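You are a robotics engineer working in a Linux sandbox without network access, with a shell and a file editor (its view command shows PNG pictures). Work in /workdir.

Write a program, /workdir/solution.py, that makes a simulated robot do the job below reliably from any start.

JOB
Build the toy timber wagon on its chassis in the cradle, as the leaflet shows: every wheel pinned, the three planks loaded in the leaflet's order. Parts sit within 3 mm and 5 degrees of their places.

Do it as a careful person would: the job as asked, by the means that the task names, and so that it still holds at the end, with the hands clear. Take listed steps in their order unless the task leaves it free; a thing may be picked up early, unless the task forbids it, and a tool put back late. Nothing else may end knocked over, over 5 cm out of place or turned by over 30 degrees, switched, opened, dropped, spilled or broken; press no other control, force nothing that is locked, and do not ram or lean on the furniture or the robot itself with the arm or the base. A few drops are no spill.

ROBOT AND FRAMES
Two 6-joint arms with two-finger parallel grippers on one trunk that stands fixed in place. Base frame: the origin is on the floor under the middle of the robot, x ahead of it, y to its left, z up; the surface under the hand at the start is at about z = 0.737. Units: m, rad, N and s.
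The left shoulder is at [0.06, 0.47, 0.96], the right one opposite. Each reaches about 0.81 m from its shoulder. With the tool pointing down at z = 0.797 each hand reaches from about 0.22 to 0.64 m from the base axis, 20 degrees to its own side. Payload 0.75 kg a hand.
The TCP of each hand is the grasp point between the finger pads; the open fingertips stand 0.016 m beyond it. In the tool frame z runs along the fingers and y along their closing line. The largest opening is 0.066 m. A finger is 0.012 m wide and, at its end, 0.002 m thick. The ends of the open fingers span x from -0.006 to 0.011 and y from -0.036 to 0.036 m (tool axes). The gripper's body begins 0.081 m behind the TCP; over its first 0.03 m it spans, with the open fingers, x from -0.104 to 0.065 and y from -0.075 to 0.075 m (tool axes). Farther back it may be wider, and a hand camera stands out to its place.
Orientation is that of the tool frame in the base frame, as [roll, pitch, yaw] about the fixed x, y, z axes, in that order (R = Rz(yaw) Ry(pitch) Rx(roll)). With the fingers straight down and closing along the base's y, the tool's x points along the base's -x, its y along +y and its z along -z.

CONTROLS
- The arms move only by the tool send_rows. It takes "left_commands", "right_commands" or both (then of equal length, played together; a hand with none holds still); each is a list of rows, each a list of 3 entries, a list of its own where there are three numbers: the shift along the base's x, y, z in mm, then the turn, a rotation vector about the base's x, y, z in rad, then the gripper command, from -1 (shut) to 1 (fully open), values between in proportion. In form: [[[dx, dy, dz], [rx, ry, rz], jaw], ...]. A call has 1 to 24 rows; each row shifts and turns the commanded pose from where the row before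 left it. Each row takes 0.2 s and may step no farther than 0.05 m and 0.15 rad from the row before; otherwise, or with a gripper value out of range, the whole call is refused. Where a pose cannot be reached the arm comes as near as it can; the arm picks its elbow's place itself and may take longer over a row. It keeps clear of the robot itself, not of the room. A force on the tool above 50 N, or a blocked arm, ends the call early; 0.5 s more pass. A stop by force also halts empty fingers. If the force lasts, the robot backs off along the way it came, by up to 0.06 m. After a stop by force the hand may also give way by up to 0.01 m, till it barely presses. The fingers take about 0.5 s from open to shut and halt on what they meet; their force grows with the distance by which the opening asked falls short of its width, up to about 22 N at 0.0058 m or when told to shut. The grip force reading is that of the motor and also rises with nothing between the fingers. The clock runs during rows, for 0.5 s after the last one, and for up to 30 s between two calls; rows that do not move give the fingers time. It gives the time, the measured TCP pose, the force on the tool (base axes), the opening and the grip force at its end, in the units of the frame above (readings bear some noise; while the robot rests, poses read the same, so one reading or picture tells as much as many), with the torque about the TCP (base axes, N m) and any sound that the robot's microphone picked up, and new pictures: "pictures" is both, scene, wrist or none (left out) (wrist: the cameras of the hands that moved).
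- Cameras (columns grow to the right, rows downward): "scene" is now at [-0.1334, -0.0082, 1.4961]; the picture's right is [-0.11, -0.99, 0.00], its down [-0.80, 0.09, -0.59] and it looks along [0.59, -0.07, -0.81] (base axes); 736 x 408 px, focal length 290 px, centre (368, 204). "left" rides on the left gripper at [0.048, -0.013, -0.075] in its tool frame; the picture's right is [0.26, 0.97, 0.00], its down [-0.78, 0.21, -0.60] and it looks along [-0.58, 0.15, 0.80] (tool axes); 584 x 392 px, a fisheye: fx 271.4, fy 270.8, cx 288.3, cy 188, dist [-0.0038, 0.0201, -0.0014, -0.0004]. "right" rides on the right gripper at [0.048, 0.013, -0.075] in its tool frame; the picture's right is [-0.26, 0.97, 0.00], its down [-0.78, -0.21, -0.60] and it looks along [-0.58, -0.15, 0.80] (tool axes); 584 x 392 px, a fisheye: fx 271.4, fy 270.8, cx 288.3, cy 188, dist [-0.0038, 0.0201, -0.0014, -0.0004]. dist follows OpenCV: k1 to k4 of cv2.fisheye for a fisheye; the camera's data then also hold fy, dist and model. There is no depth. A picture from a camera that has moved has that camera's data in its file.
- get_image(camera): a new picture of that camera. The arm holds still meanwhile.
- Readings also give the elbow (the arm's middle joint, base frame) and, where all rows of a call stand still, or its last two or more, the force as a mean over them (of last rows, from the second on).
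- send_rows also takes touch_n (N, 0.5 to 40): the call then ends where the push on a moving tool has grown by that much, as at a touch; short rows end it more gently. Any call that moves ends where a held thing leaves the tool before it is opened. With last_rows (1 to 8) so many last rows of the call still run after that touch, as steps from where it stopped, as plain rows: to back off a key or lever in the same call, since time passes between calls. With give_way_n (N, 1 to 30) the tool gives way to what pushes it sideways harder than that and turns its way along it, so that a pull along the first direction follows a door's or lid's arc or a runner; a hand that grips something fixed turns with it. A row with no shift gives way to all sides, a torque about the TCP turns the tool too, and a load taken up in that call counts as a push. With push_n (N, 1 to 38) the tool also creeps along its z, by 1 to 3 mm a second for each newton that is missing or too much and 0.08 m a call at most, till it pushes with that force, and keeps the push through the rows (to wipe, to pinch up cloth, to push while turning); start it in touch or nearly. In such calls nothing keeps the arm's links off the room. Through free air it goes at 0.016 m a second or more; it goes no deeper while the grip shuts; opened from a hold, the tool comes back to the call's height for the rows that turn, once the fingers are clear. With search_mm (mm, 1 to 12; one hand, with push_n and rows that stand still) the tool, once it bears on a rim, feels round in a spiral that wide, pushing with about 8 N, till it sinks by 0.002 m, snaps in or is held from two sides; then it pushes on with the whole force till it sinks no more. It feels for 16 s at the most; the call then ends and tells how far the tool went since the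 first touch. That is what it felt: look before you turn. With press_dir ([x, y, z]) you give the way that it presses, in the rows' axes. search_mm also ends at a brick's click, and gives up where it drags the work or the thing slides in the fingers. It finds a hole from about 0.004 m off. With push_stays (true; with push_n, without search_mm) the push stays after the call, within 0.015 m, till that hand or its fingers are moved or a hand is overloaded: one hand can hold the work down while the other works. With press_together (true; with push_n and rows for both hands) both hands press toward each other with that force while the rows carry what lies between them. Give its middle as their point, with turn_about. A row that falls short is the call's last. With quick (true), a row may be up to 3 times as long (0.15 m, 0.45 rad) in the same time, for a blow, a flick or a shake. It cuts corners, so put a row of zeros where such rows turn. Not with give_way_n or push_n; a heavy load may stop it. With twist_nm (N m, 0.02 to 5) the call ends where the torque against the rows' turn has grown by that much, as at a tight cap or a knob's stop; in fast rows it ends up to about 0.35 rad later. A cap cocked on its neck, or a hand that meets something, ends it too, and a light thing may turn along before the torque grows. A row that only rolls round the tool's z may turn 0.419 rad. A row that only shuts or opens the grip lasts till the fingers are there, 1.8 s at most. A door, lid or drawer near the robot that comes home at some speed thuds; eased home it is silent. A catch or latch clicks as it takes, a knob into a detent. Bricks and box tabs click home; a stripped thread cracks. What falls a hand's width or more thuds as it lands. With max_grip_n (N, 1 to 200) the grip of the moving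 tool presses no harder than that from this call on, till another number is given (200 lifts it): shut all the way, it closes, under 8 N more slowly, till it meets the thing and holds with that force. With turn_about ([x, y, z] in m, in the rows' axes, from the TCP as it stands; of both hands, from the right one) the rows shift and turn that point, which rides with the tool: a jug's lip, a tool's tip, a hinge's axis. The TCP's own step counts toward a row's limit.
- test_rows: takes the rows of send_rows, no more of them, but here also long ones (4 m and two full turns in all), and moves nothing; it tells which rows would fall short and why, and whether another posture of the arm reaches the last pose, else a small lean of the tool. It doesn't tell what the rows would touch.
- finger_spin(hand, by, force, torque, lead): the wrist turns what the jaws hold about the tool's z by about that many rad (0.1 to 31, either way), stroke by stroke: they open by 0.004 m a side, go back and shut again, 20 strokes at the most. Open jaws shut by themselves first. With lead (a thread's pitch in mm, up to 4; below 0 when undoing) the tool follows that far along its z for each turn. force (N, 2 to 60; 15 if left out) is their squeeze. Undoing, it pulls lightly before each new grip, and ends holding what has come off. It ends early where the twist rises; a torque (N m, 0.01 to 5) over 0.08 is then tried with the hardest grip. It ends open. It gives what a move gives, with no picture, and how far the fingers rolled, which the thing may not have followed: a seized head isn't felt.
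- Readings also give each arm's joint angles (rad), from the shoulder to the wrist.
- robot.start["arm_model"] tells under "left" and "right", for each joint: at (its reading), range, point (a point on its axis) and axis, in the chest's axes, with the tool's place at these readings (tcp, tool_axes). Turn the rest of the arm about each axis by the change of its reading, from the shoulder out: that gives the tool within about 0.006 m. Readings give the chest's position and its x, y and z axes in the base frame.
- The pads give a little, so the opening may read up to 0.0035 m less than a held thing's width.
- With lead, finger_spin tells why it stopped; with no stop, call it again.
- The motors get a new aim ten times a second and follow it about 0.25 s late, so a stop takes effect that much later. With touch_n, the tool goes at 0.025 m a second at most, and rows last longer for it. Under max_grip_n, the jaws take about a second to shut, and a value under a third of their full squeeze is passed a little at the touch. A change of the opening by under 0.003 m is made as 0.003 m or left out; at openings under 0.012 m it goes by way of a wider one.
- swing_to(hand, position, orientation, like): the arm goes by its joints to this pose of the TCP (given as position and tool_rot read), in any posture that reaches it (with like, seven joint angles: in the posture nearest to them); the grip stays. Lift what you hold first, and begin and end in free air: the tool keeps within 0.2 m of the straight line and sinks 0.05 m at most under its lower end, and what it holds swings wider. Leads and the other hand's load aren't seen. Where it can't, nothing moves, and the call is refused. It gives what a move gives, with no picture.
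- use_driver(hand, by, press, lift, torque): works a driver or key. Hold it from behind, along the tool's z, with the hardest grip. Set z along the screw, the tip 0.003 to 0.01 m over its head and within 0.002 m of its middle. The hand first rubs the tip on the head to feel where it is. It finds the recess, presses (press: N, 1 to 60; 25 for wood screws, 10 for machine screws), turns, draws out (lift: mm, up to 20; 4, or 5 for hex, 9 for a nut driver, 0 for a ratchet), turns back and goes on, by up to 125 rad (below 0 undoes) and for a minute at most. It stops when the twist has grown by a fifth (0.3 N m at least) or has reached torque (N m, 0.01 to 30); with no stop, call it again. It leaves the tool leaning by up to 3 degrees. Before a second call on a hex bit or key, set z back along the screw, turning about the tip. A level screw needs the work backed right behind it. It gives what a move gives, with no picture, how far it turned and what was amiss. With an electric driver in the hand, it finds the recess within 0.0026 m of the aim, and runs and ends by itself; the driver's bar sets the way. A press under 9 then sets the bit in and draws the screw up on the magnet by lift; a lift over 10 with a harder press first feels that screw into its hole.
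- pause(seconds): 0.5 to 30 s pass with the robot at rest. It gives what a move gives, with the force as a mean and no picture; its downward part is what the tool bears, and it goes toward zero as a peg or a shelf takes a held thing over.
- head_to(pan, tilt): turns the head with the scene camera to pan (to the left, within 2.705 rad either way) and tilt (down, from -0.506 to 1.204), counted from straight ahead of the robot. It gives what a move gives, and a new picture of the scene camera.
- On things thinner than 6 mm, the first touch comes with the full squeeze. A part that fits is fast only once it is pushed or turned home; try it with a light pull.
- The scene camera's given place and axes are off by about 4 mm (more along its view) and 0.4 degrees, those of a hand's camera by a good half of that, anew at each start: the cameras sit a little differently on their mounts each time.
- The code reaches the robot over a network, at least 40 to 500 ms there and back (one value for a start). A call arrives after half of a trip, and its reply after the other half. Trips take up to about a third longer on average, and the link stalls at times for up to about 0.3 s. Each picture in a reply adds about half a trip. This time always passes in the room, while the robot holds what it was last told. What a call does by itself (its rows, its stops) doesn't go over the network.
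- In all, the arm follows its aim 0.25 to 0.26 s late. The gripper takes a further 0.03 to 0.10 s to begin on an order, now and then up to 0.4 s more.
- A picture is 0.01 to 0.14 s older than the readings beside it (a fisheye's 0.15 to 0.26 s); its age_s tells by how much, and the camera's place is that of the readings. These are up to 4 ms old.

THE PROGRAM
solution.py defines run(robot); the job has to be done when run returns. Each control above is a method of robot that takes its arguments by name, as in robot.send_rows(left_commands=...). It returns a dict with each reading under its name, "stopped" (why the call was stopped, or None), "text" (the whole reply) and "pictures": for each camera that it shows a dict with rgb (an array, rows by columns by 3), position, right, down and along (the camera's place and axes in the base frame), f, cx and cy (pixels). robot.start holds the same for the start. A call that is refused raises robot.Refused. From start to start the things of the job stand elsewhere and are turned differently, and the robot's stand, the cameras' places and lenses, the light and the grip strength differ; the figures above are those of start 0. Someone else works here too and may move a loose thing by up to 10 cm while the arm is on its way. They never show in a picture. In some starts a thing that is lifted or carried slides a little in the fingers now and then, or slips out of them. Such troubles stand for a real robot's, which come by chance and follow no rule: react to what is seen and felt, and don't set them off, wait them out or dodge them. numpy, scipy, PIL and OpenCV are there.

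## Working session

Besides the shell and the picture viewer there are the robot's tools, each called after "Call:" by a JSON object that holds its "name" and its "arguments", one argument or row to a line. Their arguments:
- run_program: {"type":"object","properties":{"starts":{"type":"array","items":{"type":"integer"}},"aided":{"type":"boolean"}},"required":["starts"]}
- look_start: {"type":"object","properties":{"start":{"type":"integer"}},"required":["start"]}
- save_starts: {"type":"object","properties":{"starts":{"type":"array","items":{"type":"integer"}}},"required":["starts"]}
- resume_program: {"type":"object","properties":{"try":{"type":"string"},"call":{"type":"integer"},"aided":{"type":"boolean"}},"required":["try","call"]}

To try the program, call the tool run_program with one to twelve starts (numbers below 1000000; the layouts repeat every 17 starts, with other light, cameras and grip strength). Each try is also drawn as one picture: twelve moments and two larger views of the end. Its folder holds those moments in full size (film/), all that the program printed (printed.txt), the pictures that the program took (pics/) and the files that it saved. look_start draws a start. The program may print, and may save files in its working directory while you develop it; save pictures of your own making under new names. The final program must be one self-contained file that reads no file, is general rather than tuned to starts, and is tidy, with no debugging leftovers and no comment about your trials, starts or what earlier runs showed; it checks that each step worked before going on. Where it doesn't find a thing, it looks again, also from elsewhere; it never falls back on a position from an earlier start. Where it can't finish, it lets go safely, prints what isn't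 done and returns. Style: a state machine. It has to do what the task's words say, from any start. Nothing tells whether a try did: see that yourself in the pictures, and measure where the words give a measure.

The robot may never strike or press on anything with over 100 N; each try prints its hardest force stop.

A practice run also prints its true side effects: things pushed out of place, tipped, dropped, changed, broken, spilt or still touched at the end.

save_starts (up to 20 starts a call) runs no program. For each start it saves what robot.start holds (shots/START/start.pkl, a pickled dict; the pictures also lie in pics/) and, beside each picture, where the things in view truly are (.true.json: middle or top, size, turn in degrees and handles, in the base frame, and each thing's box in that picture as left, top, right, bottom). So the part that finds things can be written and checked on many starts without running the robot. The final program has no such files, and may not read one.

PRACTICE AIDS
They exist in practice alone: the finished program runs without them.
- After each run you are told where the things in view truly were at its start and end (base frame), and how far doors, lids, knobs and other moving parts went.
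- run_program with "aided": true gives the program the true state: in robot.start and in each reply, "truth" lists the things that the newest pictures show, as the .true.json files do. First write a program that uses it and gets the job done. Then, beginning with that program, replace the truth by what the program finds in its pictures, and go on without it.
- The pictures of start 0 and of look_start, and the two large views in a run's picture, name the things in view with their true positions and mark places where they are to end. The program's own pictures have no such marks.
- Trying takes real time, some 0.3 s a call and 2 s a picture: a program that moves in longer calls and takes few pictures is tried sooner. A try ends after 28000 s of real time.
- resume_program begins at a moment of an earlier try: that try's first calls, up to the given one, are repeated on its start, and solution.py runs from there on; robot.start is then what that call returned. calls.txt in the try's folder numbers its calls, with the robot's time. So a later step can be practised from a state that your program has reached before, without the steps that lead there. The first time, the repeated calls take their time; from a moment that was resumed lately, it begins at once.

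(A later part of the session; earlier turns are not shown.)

```bash
cd /workdir && ls && wc -l src/*.py && ls runs data/logs
```

```text
bm.py
data
dev.py
ed.py
exp
fd.py
lay.py
lg.py
mb.py
mc.py
mk.sh
mont.py
old
pics
rs.py
runs
shots
show.sh
solution.py
src
start0
sv.py
t11.py
t12.py
t13.py
t14.py
t15.py
t16.py
t17.py
t18.py
t19.py
t20.py
t21.py
t22.py
t23.py
t24.py
t25.py
t26.py
t27.py
t28.py
t29.py
t30.py
t31.py
t32.py
tr.py
v
    18 src/00_head.py
   182 src/10_geom.py
    90 src/20_model.py
   176 src/25_kit.py
   222 src/30_vision.py
    80 src/40_kin.py
    88 src/45_site.py
   208 src/50_arm.py
   121 src/60_survey.py
   149 src/65_find.py
   102 src/67_look.py
   131 src/70_plan.py
   183 src/75_handle.py
    76 src/80_board.py
   247 src/90_main.py
  2073 total
data/logs:
013_start14
013_start15
013_start6
014_start0
014_start1
014_start13
014_start14
014_start2
014_start5
014_start8
015_start10
015_start16
015_start18
015_start21
015_start22
015_start25
015_start26
015_start28
015_start3
015_start30
015_start31
015_start7

runs:
014_start0
014_start1
014_start13
014_start14
014_start2
014_start5
014_start8
015_start10
015_start16
015_start18
015_start21
015_start22
015_start25
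015_start26
015_start28
015_start3
015_start30
015_start31
015_start7
```

```bash
cd /workdir && cat src/00_head.py src/10_geom.py src/20_model.py src/25_kit.py
```

```text
"""Builds the toy timber wagon on its chassis.

Lengths are in mm. The work frame is that of the jig board: its origin lies on the board between the
stands of the large wheels, x points to the leaflet, y to the left and z up.
"""
import contextlib
import copy
import functools
import itertools

import cv2
import numpy as np
from scipy.optimize import least_squares
from scipy.spatial.transform import Rotation

RNG = np.random.default_rng(0)
DEG = np.pi / 180
X, Y, Z = np.eye(3)


# ---------------------------------------------------------------- geometry

def pose(p=(0, 0, 0), R=None):
    T = np.eye(4)
    T[:3, 3] = p
    if R is not None:
        T[:3, :3] = R
    return T


def rot(v):
    return cv2.Rodrigues(np.asarray(v, float))[0]


def rotvec(R):
    return Rotation.from_matrix(R[:3, :3]).as_rotvec()


def turn(axis, degrees):
    return pose(R=rot(axis * degrees * DEG))


def inv(T):
    return pose(-T[:3, 3] @ T[:3, :3], T[:3, :3].T)


def apply(T, P):
    if T.ndim > 2:
        return P @ np.swapaxes(T[:, :3, :3], 1, 2) + T[:, None, :3, 3]
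    return np.asarray(P) @ T[:3, :3].T + T[:3, 3]


def norm(v):
    return np.sqrt(np.einsum("...i,...i", v, v))


def unit(v):
    return v / (norm(v)[..., None] + 1e-12)


def angle(a, b):
    return np.arccos(np.clip(unit(a) @ unit(b), -1, 1)) / DEG


def from_twist(d):
    return pose(d[:3], rot(d[3:]))


def to_twist(T):
    return np.r_[T[:3, 3], rotvec(T)]


def swing(a, b):
    """The least rotation that takes direction a to direction b."""
    axis = np.cross(a, b)
    if norm(axis) < 1e-9:
        axis = np.cross(a, (0.6, 0.8, 0.1))
    return rot(unit(axis) * angle(a, b) * DEG)


def about(point, R):
    return pose(point - R @ point, R)


def blend(A, B, share):
    R = rot(rotvec(B[:3, :3] @ A[:3, :3].T) * share) @ A[:3, :3]
    return pose(A[:3, 3] + (B[:3, 3] - A[:3, 3]) * share, R)


def ramp(x, easy, hard):
    """A cost that is 0 on the easy side of one value, grows to 1 at the hard one and is endless beyond."""
    share = np.maximum((x - easy) / (hard - easy), 0)
    return np.where(share > 1, np.inf, share ** 2)


def first(pair):
    return pair[0]


def along(a, b, step):
    """Evenly spread points on a segment, with its direction at each."""
    n = int(np.clip(norm(b - a) / step + 0.5, 1, 60))
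    return a + np.outer((np.arange(n) + 0.5) / n, b - a), np.tile(unit(b - a), (n, 1))


class Block:
    """A convex solid with six faces. Its corners are numbered by the bits of their x, y and z side."""
    FACES = np.array([(0, 1, 3, 2), (4, 6, 7, 5), (0, 4, 5, 1), (2, 3, 7, 6), (0, 2, 6, 4), (1, 5, 7, 3)])
    EDGES = [(i, i | bit) for i in range(8) for bit in (1, 2, 4) if not i & bit]

    def __init__(self, paint, corners):
        self.paint, self.corners = paint, np.asarray(corners, float)
        self.centre = self.corners.mean(0)
        self.radius = norm(self.corners - self.centre).max()
        quads = self.corners[self.FACES]
        normals = unit(np.cross(quads[:, 2] - quads[:, 0], quads[:, 3] - quads[:, 1]))
        self.normals = normals * np.sign((normals * (quads.mean(1) - self.centre)).sum(1))[:, None]
        self.offsets = (self.normals * quads.mean(1)).sum(1)

    def hit(self, eye, rays):
        slope = rays @ self.normals.T
        t = (self.offsets - self.normals @ eye) / np.where(slope == 0, 1e-12, slope)
        enter = np.where(slope < 0, t, -np.inf)
        near, far = enter.max(1), np.where(slope >= 0, t, np.inf).min(1)
        return np.where((near < far) & (near > 0), near, np.inf), self.normals[enter.argmax(1)]

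    def outline(self, eye, step):
        return [along(self.corners[i], self.corners[j], step) for i, j in self.EDGES]

    def skin(self, steps):
        """Points all over the faces."""
        sides = [norm(self.corners[bit] - self.corners[0]) for bit in (4, 2, 1)]
        u = np.array(list(itertools.product(*[np.linspace(0, 1, int(a / b) + 2) for a, b in zip(sides, steps)])))
        u = u[((u == 0) | (u == 1)).any(1)]
        bits = np.array(list(itertools.product((0, 1), repeat=3)))
        return np.where(bits, u[:, None], 1 - u[:, None]).prod(-1) @ self.corners


class Cone:
    """A cone frustum from point a with radius ra to point b with radius rb."""

    def __init__(self, paint, a, b, ra, rb):
        self.paint, self.a, self.b, self.ra, self.rb = paint, np.asarray(a, float), np.asarray(b, float), ra, rb
        self.length, self.axis = norm(self.b - self.a), unit(self.b - self.a)
        self.taper = (rb - ra) / self.length
        self.centre, self.radius = (self.a + self.b) / 2, np.hypot(self.length / 2, max(ra, rb))

    def hit(self, eye, rays):
        h, dh = (eye - self.a) @ self.axis, rays @ self.axis + 1e-12
        side, dside = eye - self.a - h * self.axis, rays - np.outer(dh, self.axis)
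        r, dr = self.ra + self.taper * h, self.taper * dh
        qa, qb = (dside ** 2).sum(1) - dr ** 2 + 1e-12, dside @ side - r * dr
        root = qb ** 2 - qa * (side @ side - r ** 2)
        t = (-qb - np.sqrt(np.maximum(root, 0))) / qa
        normal = unit(unit(side + t[:, None] * dside) - self.taper * self.axis)
        t = np.where((root > 0) & (t > 0) & (abs(h + t * dh - self.length / 2) <= self.length / 2), t, np.inf)
        if not 0 < h < self.length:
            level, rim, way = (0, self.ra, -1) if h <= 0 else (self.length, self.rb, 1)
            cap = (level - h) / dh
            on = (cap > 0) & (norm(side + cap[:, None] * dside) < rim)
            t[on], normal[on] = cap[on], way * self.axis
        return t, normal

    def outline(self, eye, step):
        h = (eye - self.a) @ self.axis
        side = eye - self.a - h * self.axis + 1e-6 * np.cross(self.axis, (0.6, 0.8, 0.1))
        u = unit(side)
        v = np.cross(self.axis, u)
        lines = []
        for middle, r in ((self.a, self.ra), (self.b, self.rb))[int(self.length < 0.3):]:
            n = int(np.clip(2 * np.pi * r / step, 8, 90))
            c, s = np.cos(np.arange(n) * 2 * np.pi / n)[:, None], np.sin(np.arange(n) * 2 * np.pi / n)[:, None]
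            lines.append((middle + r * (c * u + s * v), c * v - s * u))
        c = (self.ra + self.taper * h) / norm(side)
        if abs(c) < 1 and self.length > 0.5 * step:
            for s in (np.sqrt(1 - c * c), -np.sqrt(1 - c * c)):
                lines.append(along(self.a + self.ra * (c * u + s * v), self.b + self.rb * (c * u + s * v), step))
        return lines


def box(paint, xs, ys, zs, scale=1.0):
    return [Block(paint, np.array(list(itertools.product(xs, ys, zs))) * scale)]


def lathe(paint, origin, axis, profile, scale=1.0):
    """Turned solids from a profile of (place along the axis, radius) pairs."""
    return [Cone(paint, (origin + axis * h0) * scale, (origin + axis * h1) * scale, r0 * scale, r1 * scale)
            for (h0, r0), (h1, r1) in zip(profile, profile[1:]) if h1 > h0]


def hole(origin, axis, radius, scale):
    return lathe("hole", origin, axis, [(-0.1, radius), (0.05, radius)], scale)


class Body:
    def __init__(self, name, solids, place=None):
        self.name, self.solids, self.pose = name, solids, place

    def moved(self, place):
        return Body(self.name, self.solids, place)


# ---------------------------------------------------------------- models of the kit and the hand
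# The kit's sizes are those of its drawing; one scale, measured at the start, applies to all of them.

def tint_of(rgb):
    """Brightness and two hues on a log scale. The highlights, which the cameras squeeze, are spread again."""
    mix = np.float32([(0.3, 1, 0), (0.5, -1, -1), (0.2, 0, 1)])
    return (np.log(rgb + 14) - 0.3 * np.log(1 - (rgb / 290) ** 4)) @ mix


LENS_CIRCLE = 290
COLOURS = {"room": (120, 110, 100), "robot": (40, 38, 38), "finger": (42, 40, 38), "board": (126, 138, 119),
           "fixture": (140, 151, 135), "bench": (211, 185, 128), "paper": (218, 212, 195), "blue": (85, 110, 165),
           "wood": (220, 187, 140), "hole": (55, 37, 24), "yellow": (200, 158, 36), "red": (168, 48, 40),
           "pin": (107, 78, 60), "stake": (205, 196, 172), "dark": (143, 104, 80), "pale": (238, 225, 180),
           "reddish": (212, 142, 94)}
PAINT = {name: number for number, name in enumerate(COLOURS)}
TINTS = tint_of(np.float32(list(COLOURS.values())))
TINT_WEIGHT = np.array([0.45, 1, 1])

AXLES = ((-38, 32), (98, 40))
AXLE_END, SHOULDER, PIN_HOLE, DECK, STAKE_HOLE = 89, 42, 78, 66, 28.5
RACK_X, PIN_RACK, STAKE_RACK, RACK_TOP = (-115, -70, -25, 20), -275, -340, 24
BOARD_X, BOARD_Y, BENCH = (-185, 155), (-430, 430), -12
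ORIGIN = np.zeros(3)
FINGERTIP = np.array([3.8, 0, 16])
WIDEST = 66


def chassis_solids(s):
    solids = box("blue", (-72, 132), (-22, 22), (52, DECK), s) + box("blue", (-102, -72), (-8, 8), (54, 64), s)
    solids += hole((-93, 0, 64), Z, 3, s)
    for x, z in AXLES:
        solids += box("blue", (x - 11, x + 11), (-SHOULDER, SHOULDER), (z - 11, 52), s)
        for side in (1, -1):
            solids += lathe("wood", (x, 0, z), side * Y, [(SHOULDER, 7), (AXLE_END - 4, 7), (AXLE_END, 4.8)], s)
            solids += hole((x, side * PIN_HOLE, z + 7), Z, 2.5, s)
            solids += lathe("wood", (x, side * 12, DECK), Z, [(0, 4), (8, 4), (12, 2.8)], s)
    return solids


def jig_solids(s):
    solids = box("board", BOARD_X, BOARD_Y, (BENCH, 0), s) + box("fixture", (-18, 78), (-22, 22), (0, 52), s)
    for side in (1, -1):
        solids += box("fixture", (-10, 70), (side * 22.5, side * 34), (0, 62), s)
        for x, half in ((-100, 33), (0, 36.6)):
            solids += box("fixture", (x - half, x + half), (side * 190, side * 220), (0, 12), s)
            solids += box("hole", (x - half + 8, x + half - 8), (side * 197.4, side * 212.6), (11.9, 12.05), s)
        solids += box("fixture", (side * 55 - 55, side * 55 - 45), (262, 394), (0, 8), s)
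        solids += box("fixture", (82, 132), (side * 55 + 264, side * 55 + 276), (0, 8), s)
    for y in (PIN_RACK, STAKE_RACK):
        solids += box("fixture", (-133, 38), (y - 13, y + 13), (0, RACK_TOP), s)
    for x in RACK_X:
        solids += hole((x, PIN_RACK, RACK_TOP), Z, 2.7, s) + hole((x, STAKE_RACK, RACK_TOP), Z, 5.3, s)
    return solids


def room_solids(s):
    """The bench and the slope on which the leaflet stands, around the board's first place."""
    slope = [(x + 0.55 * (z - BENCH), y, z) for x in (183, 260) for y in (-300, 300) for z in (BENCH, 270)]
    return box("bench", (-201, 570), (-610, 610), (BENCH - 0.5, BENCH), s) + [Block("paper", slope)]


def stand_solids():
    """The robot's own plate and the feet of its arms, in the base frame."""
    solids = box("robot", (-300, 170), (-620, 620), (780, 833))
    return solids + sum((lathe("robot", (60, side * 470, 833), Z, [(0, 85), (160, 70)]) for side in (1, -1)), [])


def finger_solids(gap, paint="robot", grow=0.0):
    sections = ((-45, (-22.4, 21.2), (5.7, 27.4)), (FINGERTIP[2] + grow, (-1.2, 8.8), (0, 1.5)))
    return [Block(paint, [(xs[i] + grow * (2 * i - 1), side * (gap / 2 + ys[j] + grow * (2 * j - 1)), z)
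                          for i in (0, 1) for j in (0, 1) for z, xs, ys in sections]) for side in (1, -1)]


def palm_solids(gap):
    """The roots of the fingers and the rail that they run on."""
    solids = box("robot", (-27, 27), (-75, 75), (-103, -78))
    for side in (1, -1):
        solids += box("robot", (-25, 29), (side * (gap / 2 + 4.5), side * (gap / 2 + 30)), (-78, -44))
    return solids


def housing_solids(side):
    """The two cameras on a hand, and its motors up to the wrist."""
    return (box("robot", (42, 65), (side * 3, side * 27), (-95, -69))
            + box("robot", (27, 50), (side * 3, side * 18), (-103, -85))
            + box("robot", (-104, -55), (-22, 22), (-133, -95)) + box("robot", (-55, -20), (-15, 15), (-125, -100))
            + box("robot", (-25, 32), (-20, 20), (-215, -103)))


# ---------------------------------------------------------------- the parts and their seats
# A part's origin is the middle of its thickest piece, and it goes into its seat along its own -z.

class Grip:
    """A way to hold a part. The cost says how ill it suits fitting the part; an endless one is for carrying."""

    def __init__(self, tip, approach, closing, width, cost=np.inf, risk=0):
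        R = np.array([np.cross(closing, approach), closing, approach]).T
        self.pose, self.width, self.cost, self.risk = pose(np.array(tip, float) - R @ FINGERTIP, R), width, cost, risk
        self.closed = self

    def askew(self, pivot, degrees, width):
        """The hand comes turned about the part's x direction, and the part turns to its pads as they close."""
        grip = copy.copy(self)
        grip.pose, grip.width = about(pivot, rot(X * degrees * DEG)) @ self.pose, width
        grip.risk += 1 + abs(degrees) / 25
        return grip


def slanted(degrees):
    return np.array([np.sin(degrees * DEG), 0, -np.cos(degrees * DEG)])


def rod_grip(height, radius, degrees, way, cost=np.inf, risk=0):
    """Fingers across a rod at an angle to it, their far corner level with its far side."""
    c = np.cos(degrees * DEG)
    tip = (max(max(radius, 3.8) - 0.3 - 5 * abs(c), 0), 0, height - 6 * c)
    return Grip(tip, slanted(degrees), way * Y, 2 * radius, cost, risk)


def pinches(height, radius, risk):
    """Grips for getting a rod out of a tight place."""
    grips = [rod_grip(height, radius, a, way, risk=risk) for a in (75, 90, 105) for way in (1, -1)]
    return grips + [grip.askew(height * Z, a, grip.width + abs(a) / 3.3)
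                    for grip in grips for a in (25, -25, 45, -45, 65, -65)]


def all_round(step):
    return [turn(Z, a) for a in range(0, 360, step)]


def either_end(turns):
    return turns + [turn(X, 180) @ T for T in turns]


def resting(height, axis=X, degrees=0):
    return pose((0, 0, height)) @ turn(axis, degrees)


class Kind:
    """A sort of part: its shape, the turns that leave it the same, its grips and the ways it can lie.

    It may be put down in the first few of those ways, or into one of its berths in the jig.
    """

    def __init__(self, name, solids, half, turns, grips, rests, few=1):
        self.stands, self.berths = rests[:few], []
        self.name, self.solids, self.half, self.grips, self.rests = name, solids, np.array(half), grips, rests
        self.turns, self.paint, self.round = np.array(turns), solids[0].paint, len(turns) > 4
        self.hull = np.vstack([points for solid in solids for points, _ in solid.outline(1e3 * X, 8)])

    def aligned(self, place, like):
        """Of the poses that look the same as one, the nearest to another."""
        places = place @ self.turns
        return places[(places[:, :3, :3] * like[:3, :3]).sum((1, 2)).argmax()]

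    def apart(self, place, other):
        return norm(apply(self.aligned(place, other), self.hull) - apply(other, self.hull)).max()


def wheel_kind(name, paint, r, s):
    profile = [(-14, 12), (-7, 12), (-7, r - 1.5), (-5.5, r), (5.5, r), (7, r - 1.5), (7, 12), (14, 12)]
    grips = [Grip((0.62 * r * s, 0, 0), -X, Z, 14 * s, 0)]
    grips += [Grip((0, 0, 8 * s + 5 * np.sin(a * DEG)), slanted(a), way * Y, 24 * s, 2.5)
              for a in (20, 40, 55) for way in (1, -1)]
    return Kind(name, lathe(paint, ORIGIN, Z, profile, s), np.array([r, r, 14]) * s, either_end(all_round(8)),
                grips, [resting(14 * s), resting(r * s, X, 90), resting(17 * s, X, 19)])


def pin_kind(s):
    profile = [(-28.2, 1.1), (-25.5, 2.45), (-8.3, 2.45), (-8.3, 5.45), (7.3, 5.45), (8.3, 4.45)]
    grips = [rod_grip(1.5, 5.45 * s, a, -1, ((a - 55) / 25) ** 2) for a in (15, 30, 45, 50, 55, 60)]
    grips += [rod_grip(1.5, 5.45 * s, a, 1, 0.3 + (a / 60) ** 2) for a in (0, 15, 30, 45, 55, 62, 70)]
    grips += [rod_grip(0, 5.45 * s, a, way) for a in (120, 135, 150, 180) for way in (1, -1)]
    lengthwise = [Grip((4.5 * s, y, -10 * s), X, way * Z, 36.5 * s, risk=1 + abs(y) / 3)
                  for y in (0, 3, -3) for way in (1, -1)]
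    grips += lengthwise + [grip.askew(-10 * s * Z, a, 37.5 * s) for grip in lengthwise for a in (16, -16)]
    grips += pinches(0, 5.45 * s, 0) + pinches(-15 * s, 2.45 * s, 1) + pinches(-21 * s, 2.45 * s, 1)
    return Kind("linchpin", lathe("pin", ORIGIN, Z, profile, s), np.array([5.45, 5.45, 28.2]) * s, all_round(10),
                grips, [resting(5.45 * s, Y, 90), resting(8.3 * s, Y, 180), resting(28.2 * s)])


def stake_kind(s):
    profile = [(-32, 3.5), (-30.5, 5), (30.5, 5), (32, 3.5)]
    grips = [rod_grip((20 - a / 5) * s, 5 * s, a, 1, ((a - 20) / 60) ** 2) for a in (0, 15, 30, 45, 55, 65, 75)]
    grips += [rod_grip(8 * s, 5 * s, a, -1, 0.2) for a in (45, 55, 65, 75)]
    grips += pinches(0, 5 * s, 0) + pinches(20 * s, 5 * s, 0.5)
    return Kind("stake", lathe("stake", ORIGIN, Z, profile, s), np.array([5, 5, 32]) * s,
                either_end(all_round(12)), grips, [resting(5 * s, Y, 90), resting(32 * s)])


def bolster_kind(s):
    solids = box("wood", (-40, 40), (-11, 11), (-10, 10), s)
    for side in (1, -1):
        solids += hole((side * STAKE_HOLE, 0, 10), Z, 5.1, s) + hole((side * 12, 0, -10), -Z, 4.2, s)
    grips = [Grip((x + a / 10, 0, a / 20 - 5), slanted(a), way * Y, 22 * s, (a / 80) ** 2 + (x / 40) ** 2)
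             for a in (0, 15, 30, 40, 50, 60, 68) for x in (0, -12, -24) for way in (1, -1)]
    for roll, width in ((0, 22), (90, 20), (180, 22), (270, 20)):
        R = turn(X, roll)[:3, :3]
        grips += [Grip(R @ (-16, 0, -3), R @ slanted(a), R @ Y * way, width * s)
                  for a in (15, 30, 45, 60) for way in (1, -1)]
        grips += [Grip(R @ (0, 0, -2), -R @ Z, R @ Y * way, width * s).askew(ORIGIN, a, 27.5 * s)
                  for a in (20, -20) for way in (1, -1)]
    rests = [resting(10 * s), resting(40 * s, Y, 90), resting(11 * s, X, 90), resting(10 * s, X, 180)]
    return Kind("bolster", solids, np.array([40, 11, 10]) * s, all_round(180), grips, rests, 2)


def plank_kind(paint, s):
    grips = [Grip((x + a / 10, 0, a / 14 - 4.5), slanted(a), way * Y, 44 * s, (a / 70) ** 2 + (x / 40) ** 2)
             for a in (0, 15, 30, 40, 50, 60) for x in (0, -15, -30) for way in (1, -1)]
    return Kind(paint + " plank", box(paint, (-95, 95), (-22, 22), (-6, 6), s), np.array([95, 22, 6]) * s,
                either_end(all_round(180)), grips, [resting(6 * s)])


class Part(Body):
    """One part of the kit. Its pose is None while it is lost or in a hand."""

    def __init__(self, kind, place=None):
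        super().__init__(kind.name, kind.solids, place)
        self.kind, self.seat = kind, None
        self.last_seen, self.searches, self.failed_grips = ORIGIN, 0, []

    def unseat(self):
        if self.seat:
            self.seat.part = self.seat = None

    def lose(self, place):
        self.unseat()
        self.pose, self.last_seen, self.searches = None, place[:3, 3], 0


class Seat:
    """Where a part belongs on the chassis, how far it slides to there, and how much of that is a chamfer."""

    def __init__(self, name, kind, place, depth, chamfer):
        self.name, self.kind, self.place, self.depth, self.chamfer, self.part = name, kind, place, depth, chamfer, None


def kit(s):
    """The seats in the leaflet's order, and the parts. Those with a stand in the jig are first looked for there."""
    def at(x, y, z, axis=X, degrees=0):
        return pose(np.array([x, y, z]) * s) @ turn(axis, degrees)

    pin, bolster, stake = pin_kind(s), bolster_kind(s), stake_kind(s)
    wheels = wheel_kind("small wheel", "yellow", 30, s), wheel_kind("large wheel", "red", 37.8, s)
    planks = [plank_kind(paint, s) for paint in ("dark", "pale", "reddish")]
    ends, sides = list(zip(("front", "rear"), AXLES)), (("right", -1), ("left", 1))
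    seats = [Seat(f"{end} {side} wheel", kind, at(x, k * (SHOULDER + 14.5), z, X, -90 * k), 46.5 * s, 4.5)
             for (end, (x, z)), kind in zip(ends, wheels) for side, k in sides]
    seats += [Seat(f"{end} {side} linchpin", pin, at(x, k * PIN_HOLE, z + 15.3), 20 * s, 2.5)
              for side, k in sides for end, (x, z) in ends[::-1]]
    seats += [Seat(f"{end} bolster", bolster, at(x, 0, DECK + 10, Z, 90), 12 * s, 3.5) for end, (x, _) in ends[::-1]]
    seats += [Seat(f"{end} {side} stake", stake, at(x, k * STAKE_HOLE, DECK + 37), 15 * s, 2)
              for end, (x, _) in ends[::-1] for side, k in sides[::-1]]
    seats += [Seat(kind.name, kind, at(30, 0, DECK + 26 + 12 * i), (49 - 12 * i) * s, 2)
              for i, kind in enumerate(planks)]
    for kind, x in zip(wheels, (-100, 0)):
        kind.berths = [at(x, k * 205, kind.half[0] / s, X, 90) for k in (1, -1)]
    for kind in planks:
        kind.berths = [at(-50, 290, 14), at(-50, 368.5, 14), at(107, 270, 14, Z, 90)]
    stake.berths = [at(x, STAKE_RACK, 41) for x in RACK_X]
    parts = [Part(kind, kind.berths[i]) for i, kind in enumerate(planks)]
    parts += [Part(kind, berth) for kind in wheels for berth in kind.berths] + [Part(bolster) for _ in range(2)]
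    return seats, parts + [Part(stake, berth) for berth in stake.berths] + [Part(pin) for _ in range(4)]
```

```bash
cd /workdir && cat src/30_vision.py src/40_kin.py src/45_site.py
```

```text
# ---------------------------------------------------------------- fitting models to pictures

class View:
    """A picture, its lens and the pose of its camera in the work frame."""

    def __init__(self, picture):
        self.rgb = np.asarray(picture["rgb"], np.float32)
        self.focal = np.array([picture["f"], picture.get("fy", picture["f"])])
        self.middle = np.array([picture["cx"], picture["cy"]]) - 0.5
        self.dist = picture["dist"] if picture.get("model") == "fisheye" else None
        axes = np.array([picture["right"], picture["down"], picture["along"]]).T
        self.told = pose(np.array(picture["position"]) * 1000, Rotation.from_matrix(axes).as_matrix())
        self.pose = self.told
        self.riders = []
        self.tint, self.blurs = tint_of(self.rgb), {}

    @property
    def hand(self):
        """The bodies that ride with the camera, in the work frame."""
        return [body.moved(self.pose @ body.pose) for body in self.riders]

    def soft(self, sigma):
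        if sigma not in self.blurs:
            self.blurs[sigma] = cv2.GaussianBlur(self.tint, (0, 0), sigma)
        return self.blurs[sigma]

    def bend(self, t):
        k, s = self.dist, t * t
        return 1 + s * (k[0] + s * (k[1] + s * (k[2] + s * k[3])))

    def pixels(self, points):
        P = (points - self.pose[:3, 3]) @ self.pose[:3, :3]
        if self.dist is None:
            return self.middle + self.focal * P[..., :2] / np.maximum(P[..., 2:], 1e-3)
        r = norm(P[..., :2]) + 1e-9
        t = np.minimum(np.arctan2(r, P[..., 2]), 1.7)
        return self.middle + self.focal * P[..., :2] * (t * self.bend(t) / r)[..., None]

    def rays(self, pixels):
        xy = (pixels - self.middle) / self.focal
        r = norm(xy)[..., None] + 1e-9
        t = np.arctan(r) if self.dist is None else r / self.bend(r / self.bend(r / self.bend(r)))
        return np.concatenate([xy / r * np.sin(t), np.cos(t)], -1) @ self.pose[:3, :3].T

    def on_level(self, pixels, z):
        rays = self.rays(pixels)
        return self.pose[:3, 3] + rays * ((z - self.pose[2, 3]) / np.minimum(rays[..., 2], -1e-3))[..., None]

    def shows(self, pixels, margin=4):
        size = np.array(self.rgb.shape[1::-1])
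        inside = ((pixels > margin) & (pixels < size - 1 - margin)).all(-1)
        return inside if self.dist is None else inside & (norm(pixels - self.middle) < LENS_CIRCLE - margin)


def sample(image, pixels):
    grid = np.asarray(pixels, np.float32)
    if not grid.size:
        return np.zeros(grid.shape[:-1] + image.shape[2:], image.dtype)
    if grid.ndim == 2:
        return sample(image, grid[None])[0]
    return cv2.remap(image, grid, None, cv2.INTER_LINEAR, borderMode=cv2.BORDER_REPLICATE)


def cast(eye, rays, bodies):
    """What each ray meets first: its distance, paint, surface normal and the number of the body."""
    depth, normal = np.full(len(rays), np.inf), np.zeros((len(rays), 3))
    paint, owner = np.full(len(rays), PAINT["room"]), np.full(len(rays), -1)
    for number, body in enumerate(bodies):
        start, local = apply(inv(body.pose), eye), rays @ body.pose[:3, :3]
        for solid in body.solids:
            to = solid.centre - start
            graze = to @ to - solid.radius ** 2
            near = np.flatnonzero(local @ to > (np.sqrt(graze) if graze > 0 else -np.inf))
            if len(near):
                t, n = solid.hit(start, local[near])
                first = t < depth[near]
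                i = near[first]
                depth[i], normal[i] = t[first], n[first] @ body.pose[:3, :3].T
                paint[i], owner[i] = PAINT[solid.paint], number
    return depth, paint, normal, owner


class Edges:
    """Points on the edges of some bodies that a view should show, with the step in colour at each.

    How bright an upright face is depends on the light, so the step is foreseen for two lightings.
    """

    def __init__(self, view, bodies, others, spacing=4.0):
        eye, self.view = view.pose[:3, 3], view
        points, tangents = [], []
        for body in bodies:
            start = apply(inv(body.pose), eye)
            for solid in body.solids:
                step = spacing * max(norm(solid.centre - start), solid.radius) / view.focal[0]
                P, D = map(np.concatenate, zip(*solid.outline(start, step)))
                points.append(apply(body.pose, P))
                tangents.append(D @ body.pose[:3, :3].T)
        P, D = np.vstack(points), np.vstack(tangents)
        keep = view.shows(view.pixels(P))
        P, D = P[keep], D[keep]
        uv, far = view.pixels(P), norm(P - eye)
        across = unit(view.pixels(P + 0.05 * D) - uv)[:, ::-1] * (1, -1)
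        rays = view.rays((uv + np.array([-0.6, 0.6, -2.5, 2.5])[:, None, None] * across).reshape(-1, 2))
        found = cast(eye, np.vstack([rays, unit(P - eye)]), list(bodies) + list(others) + view.hand)
        depth, paint, normal, owner = (a.reshape(5, len(P), *a.shape[1:]) for a in found)
        crease = paint[0] == paint[1]
        step = TINTS[paint[1]] - TINTS[paint[0]]
        step[:, 0] += 0.5 * (np.maximum(normal[1, :, 2], 0) - np.maximum(normal[0, :, 2], 0))
        mine = ((owner[:2] >= 0) & (owner[:2] < len(bodies))).any(0)
        keep = mine & (depth[4] > far - 1.5) & (paint[:4] != PAINT["robot"]).all(0)
        keep &= ~crease | ((abs(step[:, 0]) > 0.2) & ((normal[0] * normal[1]).sum(1) < 0.5))
        keep &= (paint[:2] != PAINT["room"]).all(0) & ((paint[0] == paint[2]) | (paint[1] == paint[3]))
        trust = np.clip(norm(step * TINT_WEIGHT) / 0.35, 0.3, 1) * np.where(crease, 0.7, 1)
        self.points, self.across, self.trust = P[keep], across[keep], trust[keep]
        doubt = np.where(crease, 0.25, 0.5) * (1 - np.clip(normal[:2, :, 2].min(0), 0, 1))
        steps = (step + np.multiply.outer((-doubt, doubt), X))[:, keep] * TINT_WEIGHT
        self.probes = np.float32(unit(steps) * TINT_WEIGHT / np.clip(norm(steps), 0.2, 0.7)[..., None])

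    def slopes(self, frame):
        """How the points move in the picture under a small twist of the frame that carries them."""
        uv = self.view.pixels(self.points)
        axes, arm = frame[:3, :3].T, self.points - frame[:3, 3]
        moves = [(a, 1e-2) for a in axes] + [(np.cross(a, arm), 1e-4) for a in axes]
        return uv, np.stack([(self.view.pixels(self.points + m * e) - uv) / e for m, e in moves], -1)

    def agreement(self, uv, width, pick=slice(None)):
        """How well the expected steps show at these sets of pixels, from 0 to 1."""
        image, reach = self.view.soft(max(0.5 * width, 0.7)), width * self.across[pick]
        step = sample(image, uv + reach) - sample(image, uv - reach)
        fit = np.maximum(*[np.einsum("...ni,ni->...n", step, probe[pick]) for probe in self.probes])
        return np.clip(fit, -0.3, 0.8) @ self.trust[pick] / (0.8 * self.trust[pick].sum())

    def match(self, uv, reach):
        """The distance across each edge to the step in the picture that fits it, and a weight for it."""
        t = np.arange(-reach - 2, reach + 2.01, 0.5)
        line = uv[:, None] + t[:, None] * self.across[:, None]
        beside = self.across[:, None, ::-1] * (1, -1)
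        rgb, tint = (sum(sample(im, line + k * beside) for k in (-1, 0, 1)) / 3
                     for im in (self.view.rgb, self.view.tint))
        slope = norm(rgb[:, 4:] + rgb[:, 3:-1] - rgb[:, 1:-3] - rgb[:, :-4])
        fit = np.einsum("nti,kni->knt", tint[:, 6:] - tint[:, :-6], self.probes).max(0)
        before, here, after, t = slope[:, :-2], slope[:, 1:-1], slope[:, 2:], t[3:-3]
        sharp = 0.25 * np.clip((here - 20) / 40, 0, 1) * (fit > -0.03)
        merit = np.clip(fit + sharp, 0, 0.9) * (here >= before) * (here > after) * (here > 9)
        i, j = np.arange(len(uv)), (merit * np.exp(-0.7 * (t / reach) ** 2)).argmax(1)
        bow = np.minimum(before[i, j] - 2 * here[i, j] + after[i, j], -1e-6)
        offset = t[j] + np.clip(0.25 * (before[i, j] - after[i, j]) / bow, -0.25, 0.25)
        return offset, self.trust * np.clip((merit[i, j] - 0.08) / 0.2, 0, 1)


class Fit:
    """Moves a group of bodies rigidly until their edges lie on those in the views.

    The spread says how far the group may be off (mm and degrees) along and about the axes of the frame.
    The result is the motion, the share of the edges that were found, and the covariance of the twist.
    """

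    def __init__(self, views, bodies, others, frame, spread, spacing=4.0):
        self.views, self.bodies, self.others, self.frame, self.spacing = views, bodies, others, frame, spacing
        self.spread = np.asarray(spread, float) * (1, 1, 1, DEG, DEG, DEG)
        self.twist, self.found, self.count, self.cov = np.zeros(6), 0.0, 0, np.diag(self.spread ** 2)
        self.score, self.rms = 0.0, np.inf

    @property
    def motion(self):
        return self.frame @ from_twist(self.twist) @ inv(self.frame)

    def edges(self, spacing):
        motion = self.motion
        sets = [Edges(v, [b.moved(motion @ b.pose) for b in self.bodies], self.others, spacing) for v in self.views]
        pivot = pose(apply(self.frame, self.twist[:3]), self.frame[:3, :3])
        return [(e, *e.slopes(pivot)) for e in sets if len(e.points) > 5]

    def advance(self, d):
        self.twist = np.r_[self.twist[:3] + d[:3], rotvec(rot(d[3:]) @ rot(self.twist[3:]))]

    def search(self, tries=500):
        """Finds the rough place by drawing twists, ever closer around the best ones."""
        sets, mean, cov = self.edges(1.5 * self.spacing), np.zeros(6), np.diag(self.spread ** 2)
        if not sets:
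            return self
        picks = [RNG.permutation(len(uv))[:260] for _, uv, _ in sets]
        for _ in range(10):
            blur = np.sqrt(np.median(np.einsum("nij,jk,nik->n", sets[0][2], cov, sets[0][2])))
            width = min((1.5, 2.5, 4.0, 7.0), key=lambda w: abs(np.log(w / (0.45 * blur + 0.1))))
            d = RNG.multivariate_normal(mean, cov, tries)
            d[0] = mean
            score = np.mean([e.agreement(uv[i] + np.moveaxis(J[i] @ d.T, 2, 0), width, i)
                             for (e, uv, J), i in zip(sets, picks)], 0)
            best = d[np.argsort(0.004 * (((d + self.twist) / self.spread) ** 2).sum(1) - score)[:tries // 25]]
            mean = best[:len(best) // 2].mean(0)
            cov = 0.85 * (best - mean).T @ (best - mean) / len(best) + 0.15 * cov
            if blur < 2:
                break
        self.advance(mean)
        return self

    def refine(self, reaches=(5, 2.5)):
        """Least squares on the distances between the model's edges and the picture's."""
        for reach in reaches:
            sets, d = self.edges(self.spacing), np.zeros(6)
            if not sets:
                self.found = self.count = 0
                return self
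            A = np.vstack([np.einsum("ni,nij->nj", e.across, J) for e, _, J in sets])
            for band in (reach, 0.6 * reach):
                offset, weight = map(np.concatenate, zip(*[e.match(uv + J @ d, reach) for e, uv, J in sets]))
                offset += A @ d
                for _ in range(5):
                    w = weight / (1 + ((offset - A @ d) / (0.6 * band)) ** 2) ** 2
                    H = (A.T * w) @ A + np.diag(self.spread ** -2)
                    d = np.linalg.solve(H, (A.T * w) @ offset - self.twist / self.spread ** 2)
            good = (abs(offset - A @ d) < 1.2) * weight
            self.count, self.found = good.sum(), good.sum() / sum(e.trust.sum() for e, _, _ in sets)
            self.rms = np.sqrt(good @ (offset - A @ d) ** 2 / (good.sum() + 1e-9))
            self.score = np.mean([e.agreement(uv + J @ d, 1.5) for e, uv, J in sets])
            self.cov = np.linalg.inv(H)
            self.advance(d)
        return self


# ---------------------------------------------------------------- the arms' kinematics

JOINTS = [0, 1, 3, 4, 5, 6]


def spin(axis, a):
    """Rotations about the y (1) or z (2) axis by an array of angles."""
    i, j = (axis + 1) % 3, (axis + 2) % 3
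    R = np.zeros(np.shape(a) + (3, 3))
    R[..., axis, axis] = 1
    R[..., i, i] = R[..., j, j] = np.cos(a)
    R[..., j, i], R[..., i, j] = np.sin(a), -np.sin(a)
    return R


class Chain:
    """Waist, shoulder, elbow and a ball wrist. With all angles zero the arm points straight up."""
    AXES = (2, 1, 1, 2, 1, 2)

    def __init__(self, model, chest):
        T, points, axes = pose(np.array(chest) * 1000), [], []
        for j in JOINTS:
            point, axis = np.array(model["point"][j]) * 1000, unit(np.array(model["axis"][j]))
            points.append(apply(T, point))
            axes.append(T[:3, :3] @ axis)
            T = T @ about(point, rot(-axis * model["at"][j]))
        self.signs = np.array([np.sign(axis[i]) for axis, i in zip(axes, self.AXES)])
        self.low, self.high = np.sort(np.array(model["range"])[JOINTS] * self.signs[:, None]).T
        self.shoulder, self.upper = points[1], (points[2] - points[1]) * (1, 0, 1)
        self.fore = norm(points[4] - points[2])
        self.hand = norm(apply(T, np.array(model["tcp"]) * 1000) - points[4])

    def links(self, q):
        """The rotation after each joint, and the places of the elbow, the wrist and the TCP."""
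        R = list(itertools.accumulate((spin(axis, q[..., j]) for j, axis in enumerate(self.AXES)), np.matmul))
        elbow = self.shoulder + R[1] @ self.upper
        wrist = elbow + R[2][..., 2] * self.fore
        return R, elbow, wrist, wrist + R[5][..., 2] * self.hand

    def forward(self, q):
        R, _, _, tcp = self.links(q)
        T = np.zeros(q.shape[:-1] + (4, 4))
        T[..., :3, :3], T[..., :3, 3], T[..., 3, 3] = R[5], tcp, 1
        return T

    def jacobian(self, q, link=2):
        """How the joints move the elbow (0), the wrist (1) or the TCP (2)."""
        R, *points = self.links(q)
        axes = np.array([r[:, i] for r, i in zip(R, self.AXES)]) * (np.arange(6) < (2, 3, 6)[link])[:, None]
        pivots = np.array([self.shoulder] * 2 + [points[0]] + [points[1]] * 3)
        return np.vstack([np.cross(axes, points[link] - pivots).T, axes.T])

    def inverse(self, T):
        """Joint angles for tool poses, elbow up and wrist bent forward, and the reach left to spare."""
        to = T[..., :3, 3] - T[..., :3, 2] * self.hand - self.shoulder
        upper, far = norm(self.upper), norm(to)
        crank = np.arctan2(self.upper[0], self.upper[2])
        bend = np.arccos(np.clip((far ** 2 - upper ** 2 - self.fore ** 2) / (2 * upper * self.fore), -1, 1))
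        lean = np.arccos(to[..., 2] / far) - np.arctan2(self.fore * np.sin(bend), upper + self.fore * np.cos(bend))
        waist = np.arctan2(to[..., 1], to[..., 0])
        W = np.swapaxes(spin(2, waist) @ spin(1, lean + bend), -1, -2) @ T[..., :3, :3]
        q = np.stack([waist, lean - crank, bend + crank, np.arctan2(W[..., 1, 2], W[..., 0, 2]),
                      np.arccos(np.clip(W[..., 2, 2], -1, 1)), np.arctan2(W[..., 2, 1], -W[..., 2, 0])], -1)
        return q, upper + self.fore - far

    def spare(self, q):
        bend = np.maximum(q[..., 2] - np.arctan2(self.upper[0], self.upper[2]), 0)
        return (norm(self.upper) + self.fore) * (1 - np.cos(bend / 2))

    def read(self, reply, side):
        """The joint angles of a reply, sharpened by the TCP's position, which is given more finely."""
        q = np.array(reply[side + "_joint angles"])[JOINTS] * self.signs
        T = self.forward(q)
        R = Rotation.from_euler("xyz", reply[side + "_tool_rot"]).as_matrix()
        miss = np.r_[np.array(reply[side + "_position"]) * 1000 - T[:3, 3], rotvec(R @ T[:3, :3].T)]
        weight = np.array([1e-2, 1e-2, 1e-2, 1, 1, 1])
        J = self.jacobian(q) * weight[:, None]
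        return q + np.linalg.solve(J.T @ J + np.eye(6), J.T @ (miss * weight))


# ---------------------------------------------------------------- what is known of the workplace

class Setback(Exception):
    """A step did not work out."""


class Site:
    """The jig's place in the base frame, and everything on and around it in the work frame."""

    def __init__(self, frame, scale):
        self.set_up(frame, scale)

    def set_up(self, frame, scale):
        self.frame, self.first_frame, self.scale = frame, frame, scale
        self.jig, self.chassis = Body("jig", jig_solids(scale), pose()), Body("chassis", chassis_solids(scale), pose())
        self.seats, self.parts = kit(scale)

    def room(self):
        base = inv(self.frame)
        return [Body("room", room_solids(self.scale), base @ self.first_frame), Body("stand", stand_solids(), base)]

    def known(self, *but):
        return [b for b in [self.jig, self.chassis] + self.parts if b.pose is not None and b not in but]

    def scene(self, *but):
        return self.known(*but) + self.room()

    def wagon(self):
        return [self.chassis] + [seat.part for seat in self.seats if seat.part]

    def loose(self, kind=None):
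        return [part for part in self.parts if part.pose is not None and not part.seat and kind in (None, part.kind)]

    def lost(self, kind=None):
        return [part for part in self.parts if part.pose is None and kind in (None, part.kind)]

    def empty(self, kind=None):
        return [seat for seat in self.seats if not seat.part and kind in (None, seat.kind)]

    def home(self, seat):
        return self.chassis.pose @ seat.place

    def offset(self, seat, place):
        """How far the nose of a part at some place is beside a seat's axis, and how far it still has to go."""
        kind, home = seat.kind, self.home(seat)
        noses = np.array([(k * 0.5 * kind.half[0] * (not kind.round), 0, -kind.half[2]) for k in (1, -1)])
        moves = apply(inv(home) @ kind.aligned(place, home), noses) - noses
        return norm(moves[:, :2]).max(), moves[:, 2].mean()

    def entered(self, seat, place):
        aside, height = self.offset(seat, place)
        return aside < 2.5 and -4 < height < seat.depth - seat.chamfer - 1.2


class Relief:
    """A height map of the workplace, which tells how near points come to the bodies in it."""
    CORNER, SPAN = np.array([-520, -660]), np.array([860, 1320])

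    def __init__(self, bodies, cell=1, radii=(0, 1, 2, 3, 5, 8, 12, 17)):
        self.cell, self.size = cell, self.SPAN // cell
        height = np.full(self.size, -100, np.float32)
        for body in bodies:
            for solid in body.solids:
                eye = apply(body.pose, solid.centre) + 1e5 * Z
                start = apply(inv(body.pose), eye)
                rim = self.cells(apply(body.pose, np.vstack([points for points, _ in solid.outline(start, 3)])))
                (i0, j0), (i1, j1) = rim.min(0), rim.max(0) + 1
                grid = np.moveaxis(np.mgrid[i0:i1, j0:j1, 0:1], 0, -1).reshape(-1, 3) * cell + (*self.CORNER, 0)
                rays = unit(grid - eye)
                top = eye[2] + rays[:, 2] * solid.hit(start, rays @ body.pose[:3, :3])[0]
                height[i0:i1, j0:j1] = np.maximum(height[i0:i1, j0:j1], top.reshape(i1 - i0, -1))
        layers = [height]
        for more in np.diff((0,) + radii) // cell:
            layers.append(cv2.dilate(layers[-1], cv2.getStructuringElement(cv2.MORPH_ELLIPSE, (2 * more + 1,) * 2)))
        self.layers, self.beside = np.dstack(layers[1:]), np.float32(np.add(radii, (0,) + radii[:-1]) / 2)

    def cells(self, points):
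        return np.clip(np.rint((points[..., :2] - self.CORNER) / self.cell).astype(int), 0, self.size - 1)

    def above(self, points):
        """How high the points lie over everything within each of the radii."""
        cells = self.cells(points)
        return points[..., 2:].astype(np.float32) - self.layers[cells[..., 0], cells[..., 1]]

    def clearance(self, points):
        return np.sqrt((np.maximum(self.above(points), 0) ** 2 + self.beside ** 2).min(-1))
```

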